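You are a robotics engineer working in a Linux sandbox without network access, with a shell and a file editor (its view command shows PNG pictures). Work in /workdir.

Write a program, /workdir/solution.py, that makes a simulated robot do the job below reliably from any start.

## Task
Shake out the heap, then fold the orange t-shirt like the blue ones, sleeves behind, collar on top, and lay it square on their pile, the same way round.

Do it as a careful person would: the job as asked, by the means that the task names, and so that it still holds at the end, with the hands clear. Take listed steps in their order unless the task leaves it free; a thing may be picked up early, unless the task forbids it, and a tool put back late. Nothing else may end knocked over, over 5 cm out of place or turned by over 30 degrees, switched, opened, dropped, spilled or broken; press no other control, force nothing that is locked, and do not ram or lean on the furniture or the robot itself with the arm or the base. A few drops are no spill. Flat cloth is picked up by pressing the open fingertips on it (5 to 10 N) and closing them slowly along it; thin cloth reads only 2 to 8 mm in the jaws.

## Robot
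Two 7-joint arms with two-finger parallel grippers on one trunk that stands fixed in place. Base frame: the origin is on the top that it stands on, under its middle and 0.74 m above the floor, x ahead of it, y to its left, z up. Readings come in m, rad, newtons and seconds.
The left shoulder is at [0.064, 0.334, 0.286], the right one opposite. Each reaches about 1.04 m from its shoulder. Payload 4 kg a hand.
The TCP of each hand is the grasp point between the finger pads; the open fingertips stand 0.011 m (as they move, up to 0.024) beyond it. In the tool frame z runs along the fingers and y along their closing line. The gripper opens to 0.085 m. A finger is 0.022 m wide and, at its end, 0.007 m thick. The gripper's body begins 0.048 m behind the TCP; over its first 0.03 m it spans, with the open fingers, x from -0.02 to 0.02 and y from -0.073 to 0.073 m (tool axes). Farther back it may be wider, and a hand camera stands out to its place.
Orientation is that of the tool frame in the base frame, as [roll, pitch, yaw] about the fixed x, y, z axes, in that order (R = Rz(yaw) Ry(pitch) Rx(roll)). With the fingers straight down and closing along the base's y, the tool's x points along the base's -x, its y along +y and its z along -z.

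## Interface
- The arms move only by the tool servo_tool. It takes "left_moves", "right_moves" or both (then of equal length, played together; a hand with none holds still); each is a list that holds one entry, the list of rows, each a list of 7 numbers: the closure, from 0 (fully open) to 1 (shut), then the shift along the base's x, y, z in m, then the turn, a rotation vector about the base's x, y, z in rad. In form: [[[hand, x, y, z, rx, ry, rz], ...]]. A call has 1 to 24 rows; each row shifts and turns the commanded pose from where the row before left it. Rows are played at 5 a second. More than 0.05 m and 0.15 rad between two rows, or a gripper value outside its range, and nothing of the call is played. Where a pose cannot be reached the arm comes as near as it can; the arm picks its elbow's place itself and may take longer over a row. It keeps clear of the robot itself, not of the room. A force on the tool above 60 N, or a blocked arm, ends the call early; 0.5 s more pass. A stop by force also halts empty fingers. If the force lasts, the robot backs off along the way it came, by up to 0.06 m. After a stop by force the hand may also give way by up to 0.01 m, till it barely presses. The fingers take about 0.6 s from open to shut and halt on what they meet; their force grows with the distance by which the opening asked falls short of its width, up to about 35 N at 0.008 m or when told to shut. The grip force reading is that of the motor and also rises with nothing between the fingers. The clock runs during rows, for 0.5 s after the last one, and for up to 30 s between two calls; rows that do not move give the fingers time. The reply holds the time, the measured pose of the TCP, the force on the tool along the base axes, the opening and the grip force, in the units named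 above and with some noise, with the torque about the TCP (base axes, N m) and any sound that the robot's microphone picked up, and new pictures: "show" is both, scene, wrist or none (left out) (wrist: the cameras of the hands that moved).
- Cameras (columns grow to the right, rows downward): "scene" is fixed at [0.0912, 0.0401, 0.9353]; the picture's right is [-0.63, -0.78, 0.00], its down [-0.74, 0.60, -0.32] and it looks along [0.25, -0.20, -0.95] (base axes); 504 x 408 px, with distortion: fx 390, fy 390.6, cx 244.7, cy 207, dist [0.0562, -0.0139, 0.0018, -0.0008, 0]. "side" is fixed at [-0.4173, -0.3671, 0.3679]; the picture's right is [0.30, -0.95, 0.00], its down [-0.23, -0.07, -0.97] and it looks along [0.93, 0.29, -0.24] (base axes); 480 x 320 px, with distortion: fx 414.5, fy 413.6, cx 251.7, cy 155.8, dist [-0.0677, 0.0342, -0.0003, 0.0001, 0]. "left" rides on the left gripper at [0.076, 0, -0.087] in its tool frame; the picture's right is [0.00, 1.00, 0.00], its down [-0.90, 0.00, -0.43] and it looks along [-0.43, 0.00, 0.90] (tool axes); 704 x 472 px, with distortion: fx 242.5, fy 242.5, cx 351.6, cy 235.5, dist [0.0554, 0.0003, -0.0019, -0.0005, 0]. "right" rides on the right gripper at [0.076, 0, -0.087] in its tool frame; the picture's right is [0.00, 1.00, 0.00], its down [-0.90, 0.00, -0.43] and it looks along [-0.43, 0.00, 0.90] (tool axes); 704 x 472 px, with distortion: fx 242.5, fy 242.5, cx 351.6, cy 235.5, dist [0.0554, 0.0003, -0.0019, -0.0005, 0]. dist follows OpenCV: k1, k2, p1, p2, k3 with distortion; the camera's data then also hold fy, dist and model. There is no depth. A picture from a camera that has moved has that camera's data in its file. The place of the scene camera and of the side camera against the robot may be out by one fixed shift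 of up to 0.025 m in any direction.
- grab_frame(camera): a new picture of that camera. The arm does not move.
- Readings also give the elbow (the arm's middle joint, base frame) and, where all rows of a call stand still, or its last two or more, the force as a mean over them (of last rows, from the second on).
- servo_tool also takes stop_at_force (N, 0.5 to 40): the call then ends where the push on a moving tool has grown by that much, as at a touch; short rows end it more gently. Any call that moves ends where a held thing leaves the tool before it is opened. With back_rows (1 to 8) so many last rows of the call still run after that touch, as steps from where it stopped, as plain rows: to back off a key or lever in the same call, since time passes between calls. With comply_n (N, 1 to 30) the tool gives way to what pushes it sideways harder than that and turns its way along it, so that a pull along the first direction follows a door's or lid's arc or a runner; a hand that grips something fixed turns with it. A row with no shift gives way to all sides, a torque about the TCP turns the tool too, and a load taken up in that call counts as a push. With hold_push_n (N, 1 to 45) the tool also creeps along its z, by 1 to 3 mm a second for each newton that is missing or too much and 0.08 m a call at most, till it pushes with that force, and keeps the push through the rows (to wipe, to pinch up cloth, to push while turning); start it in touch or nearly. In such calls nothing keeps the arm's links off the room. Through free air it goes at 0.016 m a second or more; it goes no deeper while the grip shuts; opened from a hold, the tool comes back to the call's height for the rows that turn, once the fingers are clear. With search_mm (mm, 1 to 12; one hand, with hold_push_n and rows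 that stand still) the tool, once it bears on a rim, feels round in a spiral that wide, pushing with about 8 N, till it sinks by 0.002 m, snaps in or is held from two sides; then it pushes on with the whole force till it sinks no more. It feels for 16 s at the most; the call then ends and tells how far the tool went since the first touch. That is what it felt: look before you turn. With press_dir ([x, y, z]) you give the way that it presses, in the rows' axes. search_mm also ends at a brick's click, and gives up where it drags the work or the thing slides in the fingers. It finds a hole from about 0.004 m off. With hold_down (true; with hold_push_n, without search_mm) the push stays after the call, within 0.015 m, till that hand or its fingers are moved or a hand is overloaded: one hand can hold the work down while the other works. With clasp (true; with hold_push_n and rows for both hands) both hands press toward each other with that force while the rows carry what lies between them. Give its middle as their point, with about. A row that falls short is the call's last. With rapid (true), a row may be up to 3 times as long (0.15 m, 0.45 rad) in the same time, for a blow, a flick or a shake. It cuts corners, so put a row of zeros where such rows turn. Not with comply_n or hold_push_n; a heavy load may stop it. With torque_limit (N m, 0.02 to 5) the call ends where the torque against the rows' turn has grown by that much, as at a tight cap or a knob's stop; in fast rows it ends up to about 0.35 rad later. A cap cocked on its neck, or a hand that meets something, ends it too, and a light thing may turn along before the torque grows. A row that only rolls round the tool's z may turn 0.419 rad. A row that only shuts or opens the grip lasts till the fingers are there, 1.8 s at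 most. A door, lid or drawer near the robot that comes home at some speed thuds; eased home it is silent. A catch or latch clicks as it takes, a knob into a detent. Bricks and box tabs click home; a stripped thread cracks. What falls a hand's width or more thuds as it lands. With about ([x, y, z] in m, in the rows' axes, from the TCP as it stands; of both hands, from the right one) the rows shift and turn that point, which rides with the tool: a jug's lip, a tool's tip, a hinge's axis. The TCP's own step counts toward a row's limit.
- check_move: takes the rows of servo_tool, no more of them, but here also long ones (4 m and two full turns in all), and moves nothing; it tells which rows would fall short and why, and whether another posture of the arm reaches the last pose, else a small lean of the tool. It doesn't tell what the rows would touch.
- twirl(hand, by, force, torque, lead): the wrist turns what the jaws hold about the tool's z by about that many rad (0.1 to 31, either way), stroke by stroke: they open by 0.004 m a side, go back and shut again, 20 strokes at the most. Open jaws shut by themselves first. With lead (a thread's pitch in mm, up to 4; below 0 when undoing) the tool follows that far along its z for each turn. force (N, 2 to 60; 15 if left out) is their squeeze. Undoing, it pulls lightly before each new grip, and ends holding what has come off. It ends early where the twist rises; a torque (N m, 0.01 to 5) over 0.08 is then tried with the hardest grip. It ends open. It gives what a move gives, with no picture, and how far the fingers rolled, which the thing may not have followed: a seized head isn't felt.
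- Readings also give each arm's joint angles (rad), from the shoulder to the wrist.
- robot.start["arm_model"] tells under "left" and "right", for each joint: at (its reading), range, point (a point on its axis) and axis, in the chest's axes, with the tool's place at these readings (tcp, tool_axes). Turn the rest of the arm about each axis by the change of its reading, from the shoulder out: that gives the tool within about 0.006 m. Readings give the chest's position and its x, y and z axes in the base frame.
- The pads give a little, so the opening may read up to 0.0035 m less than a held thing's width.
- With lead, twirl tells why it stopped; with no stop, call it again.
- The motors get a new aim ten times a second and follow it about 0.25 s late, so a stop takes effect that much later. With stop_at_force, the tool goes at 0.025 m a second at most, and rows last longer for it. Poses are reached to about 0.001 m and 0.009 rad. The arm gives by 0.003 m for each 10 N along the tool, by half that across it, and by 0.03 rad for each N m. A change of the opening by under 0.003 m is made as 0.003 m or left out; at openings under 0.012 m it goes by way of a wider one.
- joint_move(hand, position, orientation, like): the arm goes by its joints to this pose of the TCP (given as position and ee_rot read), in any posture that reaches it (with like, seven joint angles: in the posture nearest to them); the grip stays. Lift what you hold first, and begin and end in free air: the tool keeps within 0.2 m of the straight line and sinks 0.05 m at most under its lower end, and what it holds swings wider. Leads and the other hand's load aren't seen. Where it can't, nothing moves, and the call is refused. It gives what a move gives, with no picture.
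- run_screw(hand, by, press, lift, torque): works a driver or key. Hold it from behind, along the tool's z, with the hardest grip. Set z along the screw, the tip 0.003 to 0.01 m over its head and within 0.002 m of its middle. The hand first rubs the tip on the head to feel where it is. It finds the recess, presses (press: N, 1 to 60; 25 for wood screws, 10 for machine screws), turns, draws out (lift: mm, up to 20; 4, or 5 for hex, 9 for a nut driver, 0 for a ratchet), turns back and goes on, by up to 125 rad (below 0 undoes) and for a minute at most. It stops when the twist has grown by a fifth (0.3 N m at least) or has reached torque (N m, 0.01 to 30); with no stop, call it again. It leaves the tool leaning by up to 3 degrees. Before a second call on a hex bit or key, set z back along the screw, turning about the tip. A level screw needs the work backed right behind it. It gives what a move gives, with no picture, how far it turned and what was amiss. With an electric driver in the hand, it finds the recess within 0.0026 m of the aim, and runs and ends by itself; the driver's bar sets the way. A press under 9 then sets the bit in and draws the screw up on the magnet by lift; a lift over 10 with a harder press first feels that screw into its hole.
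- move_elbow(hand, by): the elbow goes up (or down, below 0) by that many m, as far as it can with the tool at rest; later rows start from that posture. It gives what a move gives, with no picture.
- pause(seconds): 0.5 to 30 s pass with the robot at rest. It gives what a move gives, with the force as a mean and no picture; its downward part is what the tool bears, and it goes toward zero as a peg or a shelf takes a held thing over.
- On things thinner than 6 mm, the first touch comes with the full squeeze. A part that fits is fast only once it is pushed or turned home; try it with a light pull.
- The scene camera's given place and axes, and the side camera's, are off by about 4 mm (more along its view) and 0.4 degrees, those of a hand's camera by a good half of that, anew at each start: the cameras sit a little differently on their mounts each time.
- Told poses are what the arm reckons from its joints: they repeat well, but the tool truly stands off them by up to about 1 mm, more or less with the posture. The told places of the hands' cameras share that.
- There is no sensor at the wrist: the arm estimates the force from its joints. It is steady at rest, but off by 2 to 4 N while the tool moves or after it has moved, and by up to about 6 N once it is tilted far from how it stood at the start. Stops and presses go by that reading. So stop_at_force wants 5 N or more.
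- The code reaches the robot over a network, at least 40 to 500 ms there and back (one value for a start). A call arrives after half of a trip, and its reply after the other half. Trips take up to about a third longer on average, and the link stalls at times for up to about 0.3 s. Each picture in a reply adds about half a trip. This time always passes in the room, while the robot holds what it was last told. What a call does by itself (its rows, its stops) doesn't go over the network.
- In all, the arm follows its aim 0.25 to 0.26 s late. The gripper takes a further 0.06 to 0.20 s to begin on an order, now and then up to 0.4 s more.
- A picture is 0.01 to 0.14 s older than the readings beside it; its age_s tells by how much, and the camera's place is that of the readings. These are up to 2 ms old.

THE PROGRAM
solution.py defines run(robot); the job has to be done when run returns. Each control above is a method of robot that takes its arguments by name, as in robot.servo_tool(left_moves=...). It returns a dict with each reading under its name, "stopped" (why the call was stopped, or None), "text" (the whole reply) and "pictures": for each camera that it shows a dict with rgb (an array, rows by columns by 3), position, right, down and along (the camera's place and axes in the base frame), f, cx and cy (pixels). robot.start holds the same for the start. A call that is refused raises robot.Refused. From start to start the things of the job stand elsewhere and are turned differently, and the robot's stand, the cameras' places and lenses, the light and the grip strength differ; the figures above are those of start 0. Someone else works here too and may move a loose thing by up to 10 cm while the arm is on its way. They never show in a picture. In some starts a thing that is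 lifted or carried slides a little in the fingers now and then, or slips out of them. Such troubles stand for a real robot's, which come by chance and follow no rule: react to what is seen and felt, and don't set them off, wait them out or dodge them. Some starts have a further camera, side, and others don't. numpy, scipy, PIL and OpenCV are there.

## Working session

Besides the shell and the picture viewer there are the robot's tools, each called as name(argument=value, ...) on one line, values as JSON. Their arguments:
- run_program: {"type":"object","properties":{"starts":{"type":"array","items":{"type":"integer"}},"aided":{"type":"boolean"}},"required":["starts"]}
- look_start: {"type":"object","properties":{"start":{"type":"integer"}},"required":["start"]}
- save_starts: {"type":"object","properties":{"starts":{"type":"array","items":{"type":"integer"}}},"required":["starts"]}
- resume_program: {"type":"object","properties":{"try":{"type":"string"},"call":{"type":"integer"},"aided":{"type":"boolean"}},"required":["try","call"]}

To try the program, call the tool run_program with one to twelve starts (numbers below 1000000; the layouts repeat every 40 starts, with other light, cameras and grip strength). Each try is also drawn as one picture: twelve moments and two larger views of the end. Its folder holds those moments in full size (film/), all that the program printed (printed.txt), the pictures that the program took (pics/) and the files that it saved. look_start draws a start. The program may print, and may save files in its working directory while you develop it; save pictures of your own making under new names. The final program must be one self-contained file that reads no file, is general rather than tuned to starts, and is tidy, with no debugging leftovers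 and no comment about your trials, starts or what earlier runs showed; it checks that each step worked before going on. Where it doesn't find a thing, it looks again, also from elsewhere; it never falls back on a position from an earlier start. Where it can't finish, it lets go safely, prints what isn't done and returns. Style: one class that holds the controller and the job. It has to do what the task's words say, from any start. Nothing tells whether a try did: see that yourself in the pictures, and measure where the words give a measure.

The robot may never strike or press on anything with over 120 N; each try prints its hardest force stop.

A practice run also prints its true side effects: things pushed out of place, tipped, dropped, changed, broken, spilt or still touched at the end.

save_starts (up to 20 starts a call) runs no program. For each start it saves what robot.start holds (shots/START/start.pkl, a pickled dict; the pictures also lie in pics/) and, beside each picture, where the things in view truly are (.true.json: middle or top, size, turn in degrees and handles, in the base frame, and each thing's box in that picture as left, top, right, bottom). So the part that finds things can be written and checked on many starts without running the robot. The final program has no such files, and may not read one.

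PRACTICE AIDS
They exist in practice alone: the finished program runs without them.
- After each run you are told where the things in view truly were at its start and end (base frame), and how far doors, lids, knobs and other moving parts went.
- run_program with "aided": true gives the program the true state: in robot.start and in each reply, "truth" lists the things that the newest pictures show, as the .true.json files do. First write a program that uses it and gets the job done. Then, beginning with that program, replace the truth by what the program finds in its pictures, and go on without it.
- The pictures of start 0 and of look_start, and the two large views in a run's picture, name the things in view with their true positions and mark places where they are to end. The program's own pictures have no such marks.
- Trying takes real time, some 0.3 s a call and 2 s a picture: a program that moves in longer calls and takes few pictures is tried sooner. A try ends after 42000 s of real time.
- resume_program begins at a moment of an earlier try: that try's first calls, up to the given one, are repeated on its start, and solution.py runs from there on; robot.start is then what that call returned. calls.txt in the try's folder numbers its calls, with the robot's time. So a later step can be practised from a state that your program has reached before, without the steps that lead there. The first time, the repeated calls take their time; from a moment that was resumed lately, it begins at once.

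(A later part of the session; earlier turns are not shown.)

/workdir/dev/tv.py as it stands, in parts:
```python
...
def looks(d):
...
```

View /workdir/v/a.png

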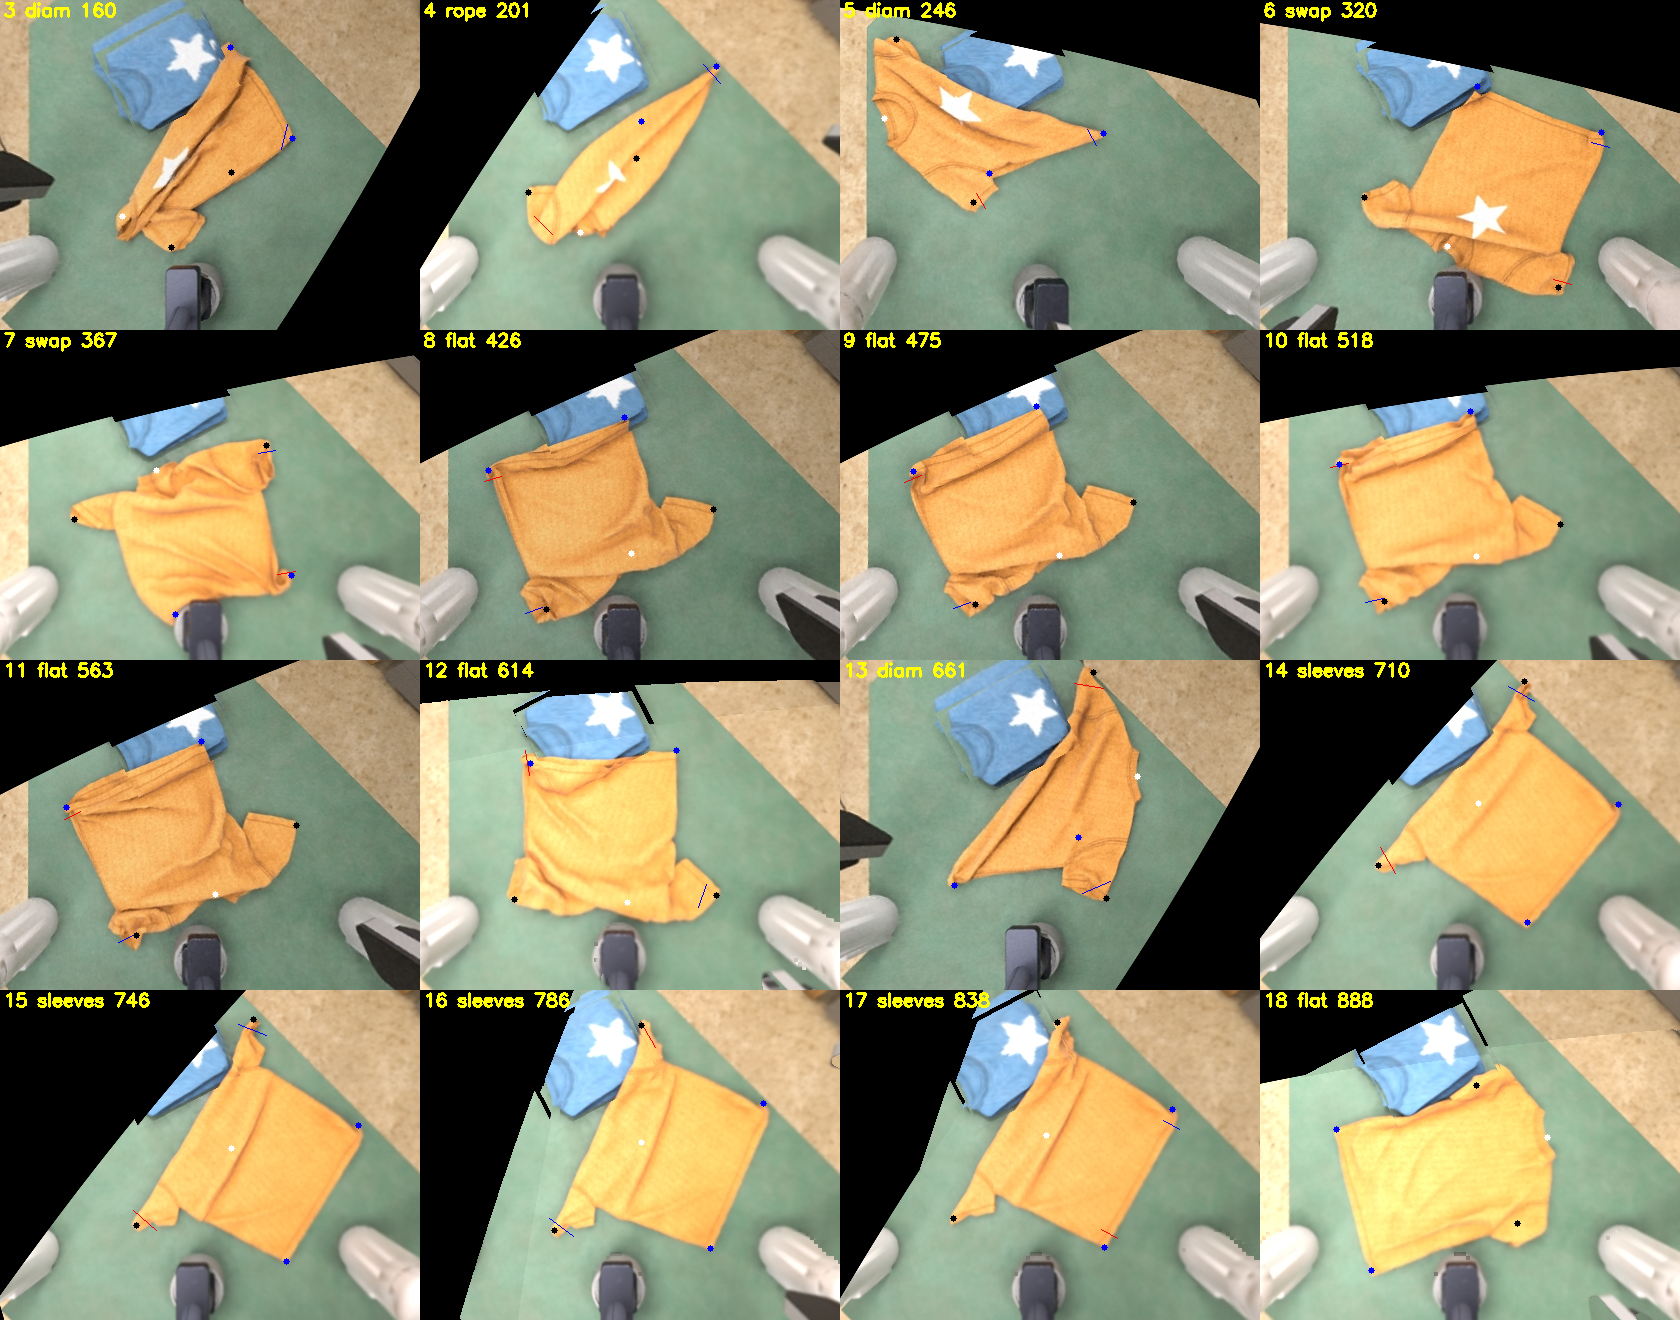

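```bash
cd /workdir/dev; cat > r16.py <<'EOF'
"""sequences with what was truly pinched"""
from tv import *
for run in sys.argv[1].split(','):
  for d in sorted(glob.glob(f'/workdir/runs/{run}_start*')):
    try: L=looks(d)
    except Exception: continue
    o=[]
    for i,e in enumerate(L):
        if e['tag'] in('side','end'): 
            m=re.search('STACK (\w+)',e['txt'])
            if m: o.append('['+m[1]+']')
            continue
        s=re.search(r'shape (\S+) (\S+) corners (\w+) cuffs (\w+)',e['txt']); t=e['tag']
        if s: t+=f"({s[1][1:]}{'H'*(s[3]=='True')}{'C'*(s[4]=='True')}{ {'True':'^','False':'v','None':''}[s[2]] })"
        f=re.findall(r'flat \[.*?\] \S+ (\S+)',e['txt'])
        if f: t+='{'+f[-1]+('!' if 'is flat True' in e['txt'] else '')+'}'
        p=re.search(r'pinched l (\[.*?\]) .*? w(\S+) r (\[.*?\]) .*? w(\S+)',e['txt'])
        if p and e['truth'] and 'is flat True' not in e['txt']:
            P=np.array(e['truth']['own_corners']+[e['truth']['neck']])[:,:2]; g=''
            for q,w in ((p[1],p[2]),(p[3],p[4])):
                if float(w)<.02:
                    dd=norm(P-np.array(eval(q))[:2],axis=1); g+=''.join('hHcCn'[k] for k in np.argsort(dd) if dd[k]<.06)[:2] or '?'; g+=','
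            t+=' >'+g[:-1]+'>'
        if 'SETBACK' in e['txt']: t+=' SB'
        o.append(t)
    print(d[-4:],' '.join(o),'|',L[-1]['t'],'\n')
EOF
python3 r16.py 013,014,015 2>/dev/null
```

```text
3000 heap >n> rope >hH> rope >?> flap >c> rope >C,c> diam(.93HC) >C,c> sleeves(.96H) >h,H> flat(.92H^){1.0} >h,H> swap(.9HCv) >H,h> flat{0.99!} again | 536 

3003 heap >C> rope >n> flap >h> rope >c,h> diam(.91HCv) >cn,CH> sleeves(.93HC) >H,h> flat(.82v){0.0} >H,h> flat(.86v){0.0} >H,h> flat | 425 

3005 heap >n> rope >Hh> rope >n> rope >n,h> diam(.93HC^) >c,C> sleeves(.66HC^) >?> rope >C> flap >H,C> diam(.96C^) >c,C> sleeves(.97HC^) >H,h> swap | 469 

3006 heap >C> rope >c,C> diam(.93HC) >c,C> sleeves(.95HC) SB again >c> rope >h,c> diam(.93) >h,c> diam(.92C) >C,c> sleeves(.96HC) >H,h> flat{0.98!} [BAD] | 583 

3008 heap >n> rope >Hh> rope >C> flap >?> rope >C> flap >c,C> diam(.9HC) >c,C> sleeves(.96HC) >H,h> flat{0.93!} [BAD] | 529 

3011 heap >C> rope >c,C> diam(.94HC) >H,h> flat{1.0!} [BAD] again >cH> rope >h,?> diam(.62Cv) >H> rope >C,H> diam | 511 

3016 heap >C> rope >Hc> rope >C,H> diam(.86C) >C,c> sleeves(.94HC) >H,h> flat{1.0!} [OK] | 418 

3017 heap >n> rope >hH> rope >?> flap >n> rope >Hh> rope >n> flap >Hh> rope >H,C> diam(.96C^) >c,C> sleeves(.96HC) >H,h> flat | 461 

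3018 heap >n> rope >c> flap >h,c> diam(.95C) >C,c> sleeves(.94HCv) >H,h> flat{1.0!} [BAD] | 444 

3021 heap >C> rope >C,cH> diam(.56) >hn> rope >H> flap >n> rope >cC> flap >C> rope >?> flap >n,?> diam(.8) >n,?> diam | 443 

3026 heap >n> rope >c> flap >hC,c> diam(.96C) >c,C> sleeves(.95HC) >H,h> flat{1.0!} again >h> rope >n,h> diam(.8HC) >cn,C> sleeves | 470 

3036 heap >n> rope >Hh> rope >cC> flap >?> rope >cC> flap >h> rope >H> flap >C,H> diam(.93C) >C,c> sleeves | 439 

4001 heap >C> rope >c,C> diam(.93H) >H,h> flat(.9HCv){0.0} >H,h> flat{1.0!} [OK] | 475 

4002 heap >n> rope >hH> rope >?> flap >n> rope >n> rope >cC> flap >h,c> diam(.93C) >C,c> sleeves(.95HC) >H,h> flat{1.0!} [OK] | 561 

4006 heap >C> rope >c> rope >h,c> diam(.96C) >C,c> sleeves(.93HC) >H,h> flat{0.99!} [BAD] again >Hn> rope >C> rope >H,C> diam(.91C^) >c,C> sleeves(.96HC) >H,h> flat{0.99!} | 865 

4008 heap >n> rope >hH> rope >n,hH> diam(.84HC^) >n,C> sleeves(.9Cv) >c,C> sleeves(.93HC) >H,h> flat{0.97!} [BAD] again >?> rope >c> rope >Ch,c> diam(.67HC^) >H> rope >C,H> diam | 730 

4009 heap >C> rope >?> flap >C> rope >H,C> diam(.96Cv) >C,c> sleeves(.93HC) >H,h> flat{0.99!} [OK] | 498 

4012 heap >C> rope >Hc,C> diam(.59C^) >hn> rope >c,h> diam(.84C^) >c,C> sleeves(.95HC) >H,h> flat{0.99!} [BAD] again >h> rope >H> flap >C,H> diam(.72) >h> rope >?,h> SB again | 726 

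4014 heap >n> rope >cC> flap >h,c> diam(.96C) >C,c> sleeves(.95HC) >H,h> flat{1.0!} [OK] | 404 

4018 heap >n> rope >c> flap >Ch> rope >H,C> diam(.95C^) >c,C> sleeves(.95HC) >H,h> flat{0.99!} [BAD] again >h> rope >hc> flap >c,h> diam(.94C) >c,C> sleeves(.96HC^) >h,H> swap(.85Cv) >H,h> flat | 771 

4023 heap >C> rope >Hc> rope >C,H> diam(.87C) >C,c> sleeves(.92HC) >h,H> flat{1.0!} [BAD] again >?> rope >C> rope >Hc,C> diam(.84C^) >c,C> sleeves(.98HC) >H,h> flat{1.0!} [BAD] | 842 

4024 heap >C> rope >Hc,C> diam(.96C) >c,C> sleeves(.94HC) >H,h> flat{1.0!} [OK] | 378 

4031 heap >n> rope >c> flap >C> rope >H,C> diam(.95C^) >c,C> sleeves(.9HC^) >h,H> swap(.95HC^) >h,H> flat{1.0!} [BAD] again >?> rope >cH> rope >h,c> diam | 752 

4036 heap >n> rope >Hh> rope >n> rope >c> flap >h,c> diam(.84HC) >C,c> sleeves(.97HC) >H,h> flat{1.0!} again >H> rope >C,H> diam(.95C) >C,c> sleeves(.95HCv) >H,h> flat{0.98!} again >h> rope >h,c> diam | 830 

5003 heap >C> rope >Hc> rope >n,H> diam(.83^) >h> rope >?,h> diam(.87H^) >CH,h> swap(.85HC^) >C,h> swap(.8H) >h,C> flat(.84){0.86} >h,C> flat(.82){0.88} >h,C> flat(.82H){0.83} >h,C> flat(.82v){0.84} >h,C> flat(.83v){0.0} >h,c> diam(.94C) >c,C> sleeves(.96HC) >c,C> sleeves(.96HC) >c,C> sleeves(.97HC) >C,c> sleeves(.95HC) >H,h> flat | 888 

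5005 heap >n> rope >hH> rope >?> flap >c,C> diam(.96H) >H,h> flat(.92H^){1.0} >H,h> flat{1.0!} [OK] | 467 

5007 heap >C> rope >Hc> rope >C> rope >H,C> diam(.89C^) >c,C> sleeves(.94HC) >H,h> flat{1.0!} [OK] | 514 

5011 heap >C> rope >c,C> diam(.95HC) >H,h> flat{1.0!} [OK] | 325 

5015 heap >Ch> rope >?> flap >n> rope >hC,c> diam(.76HC^) >HC,c> sleeves(.65) >h> rope >h,?> diam(.62Cv) >HC> rope >H,?> diam(.89^) >H,C> diam(.89C^) >ch,C> sleeves(.92HC) >H,h> flat{0.98!} [BAD] | 755 

5016 heap >C> rope >?> flap >h> rope >?,h> diam(.75HC) >c,HC> sleeves(.9^) >c,h> diam(.88C^) >c,C> sleeves(.97HC) >H,h> flat{1.0!} [BAD] again >Ch> rope >c> rope >Ch,c> diam(.63C^) >?> rope >H> flap >H,C> diam(.96C) >C,c> sleeves(.94HC) >H,h> flat{1.0!} | 1068 

5020 heap >n> rope >?> flap >C> rope >H,C> diam(.95C^) >c,C> sleeves(.96HC) >H,h> swap(.92HCv) SB again(.92Hv) >H,h> flat{1.0!} [BAD] again >?> rope >hn> flap >cH> rope >C,c> diam(.94HC^) >h,H> swap(.82Hv) >H,h> flat(.73v){0.0} >?> rope >h,n> diam | 1009 

5022 heap >n> rope >c> flap >C,c> SB again >H> rope >C,H> diam(.94C) >C,c> sleeves(.96HC) >H,h> flat{0.99!} [BAD] again >?> rope >c> flap >h,c> diam(.93C) >C,c> sleeves(.97HC) >H,h> flat{0.99!} [OK] | 956 

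5026 heap >n> rope >c> flap >C,c> diam(.96HC^) >h,H> swap(.85Hv) >H,h> flat{1.0!} [BAD] again >hn> rope >c> rope >h> rope >c,h> diam(.92C^) >c,C> sleeves(.96HC) >H,h> flat{1.0!} [BAD] | 909 

5029 heap >n> rope >c> flap >C,c> diam(.94HC^) >h,H> swap(.81v) >h,H> flat{0.94!} [BAD] again >Hn> rope >C> flap >c> rope >n> rope >c> flap >h,c> diam(.89C) >C,c> sleeves | 862 

5033 heap >n> rope >c> flap >C> rope >c,C> diam(.96HC^) >H,h> flat{1.0!} [BAD] again >?> rope >cH> rope >h> rope >h,c> diam(.95C^) >C,c> sleeves(.96HC) >H,h> flat{1.0!} [OK] | 761 

5036 heap >n> rope >c> flap >C,c> diam(.9H) >h,H> flat(.91H^){0.98} >h,H> swap(.8v) >H,h> flat{0.96!} [BAD] again >C> rope >?> flap >?> rope >Hc> rope >?> rope >h,?> diam(.83HCv) >H,cn> sleeves(.91H) >h,C> flat(.78v){0.76} >h,C> flat(.79){0.75} >h,c> diam(.96) >C> rope >Hc,C> diam | 1024 
```

```bash
cd /workdir; wc -l dev/p/*.py; ls
```

```text
014: dev/p014, aided dbg CAP 10000, launched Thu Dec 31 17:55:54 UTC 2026
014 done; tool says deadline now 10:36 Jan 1
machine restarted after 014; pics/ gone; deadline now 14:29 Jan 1

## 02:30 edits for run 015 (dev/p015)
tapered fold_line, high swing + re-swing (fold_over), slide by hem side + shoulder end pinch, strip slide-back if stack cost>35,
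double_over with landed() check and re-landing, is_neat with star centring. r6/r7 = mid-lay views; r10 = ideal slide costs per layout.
  254 dev/p/1_head.py
  282 dev/p/2_motion.py
  412 dev/p/3_vision.py
  191 dev/p/4_plan.py
  187 dev/p/5_hand.py
  444 dev/p/6_job.py
 1770 total
dev
pics
runs
shots
solution.py
start0
v
```

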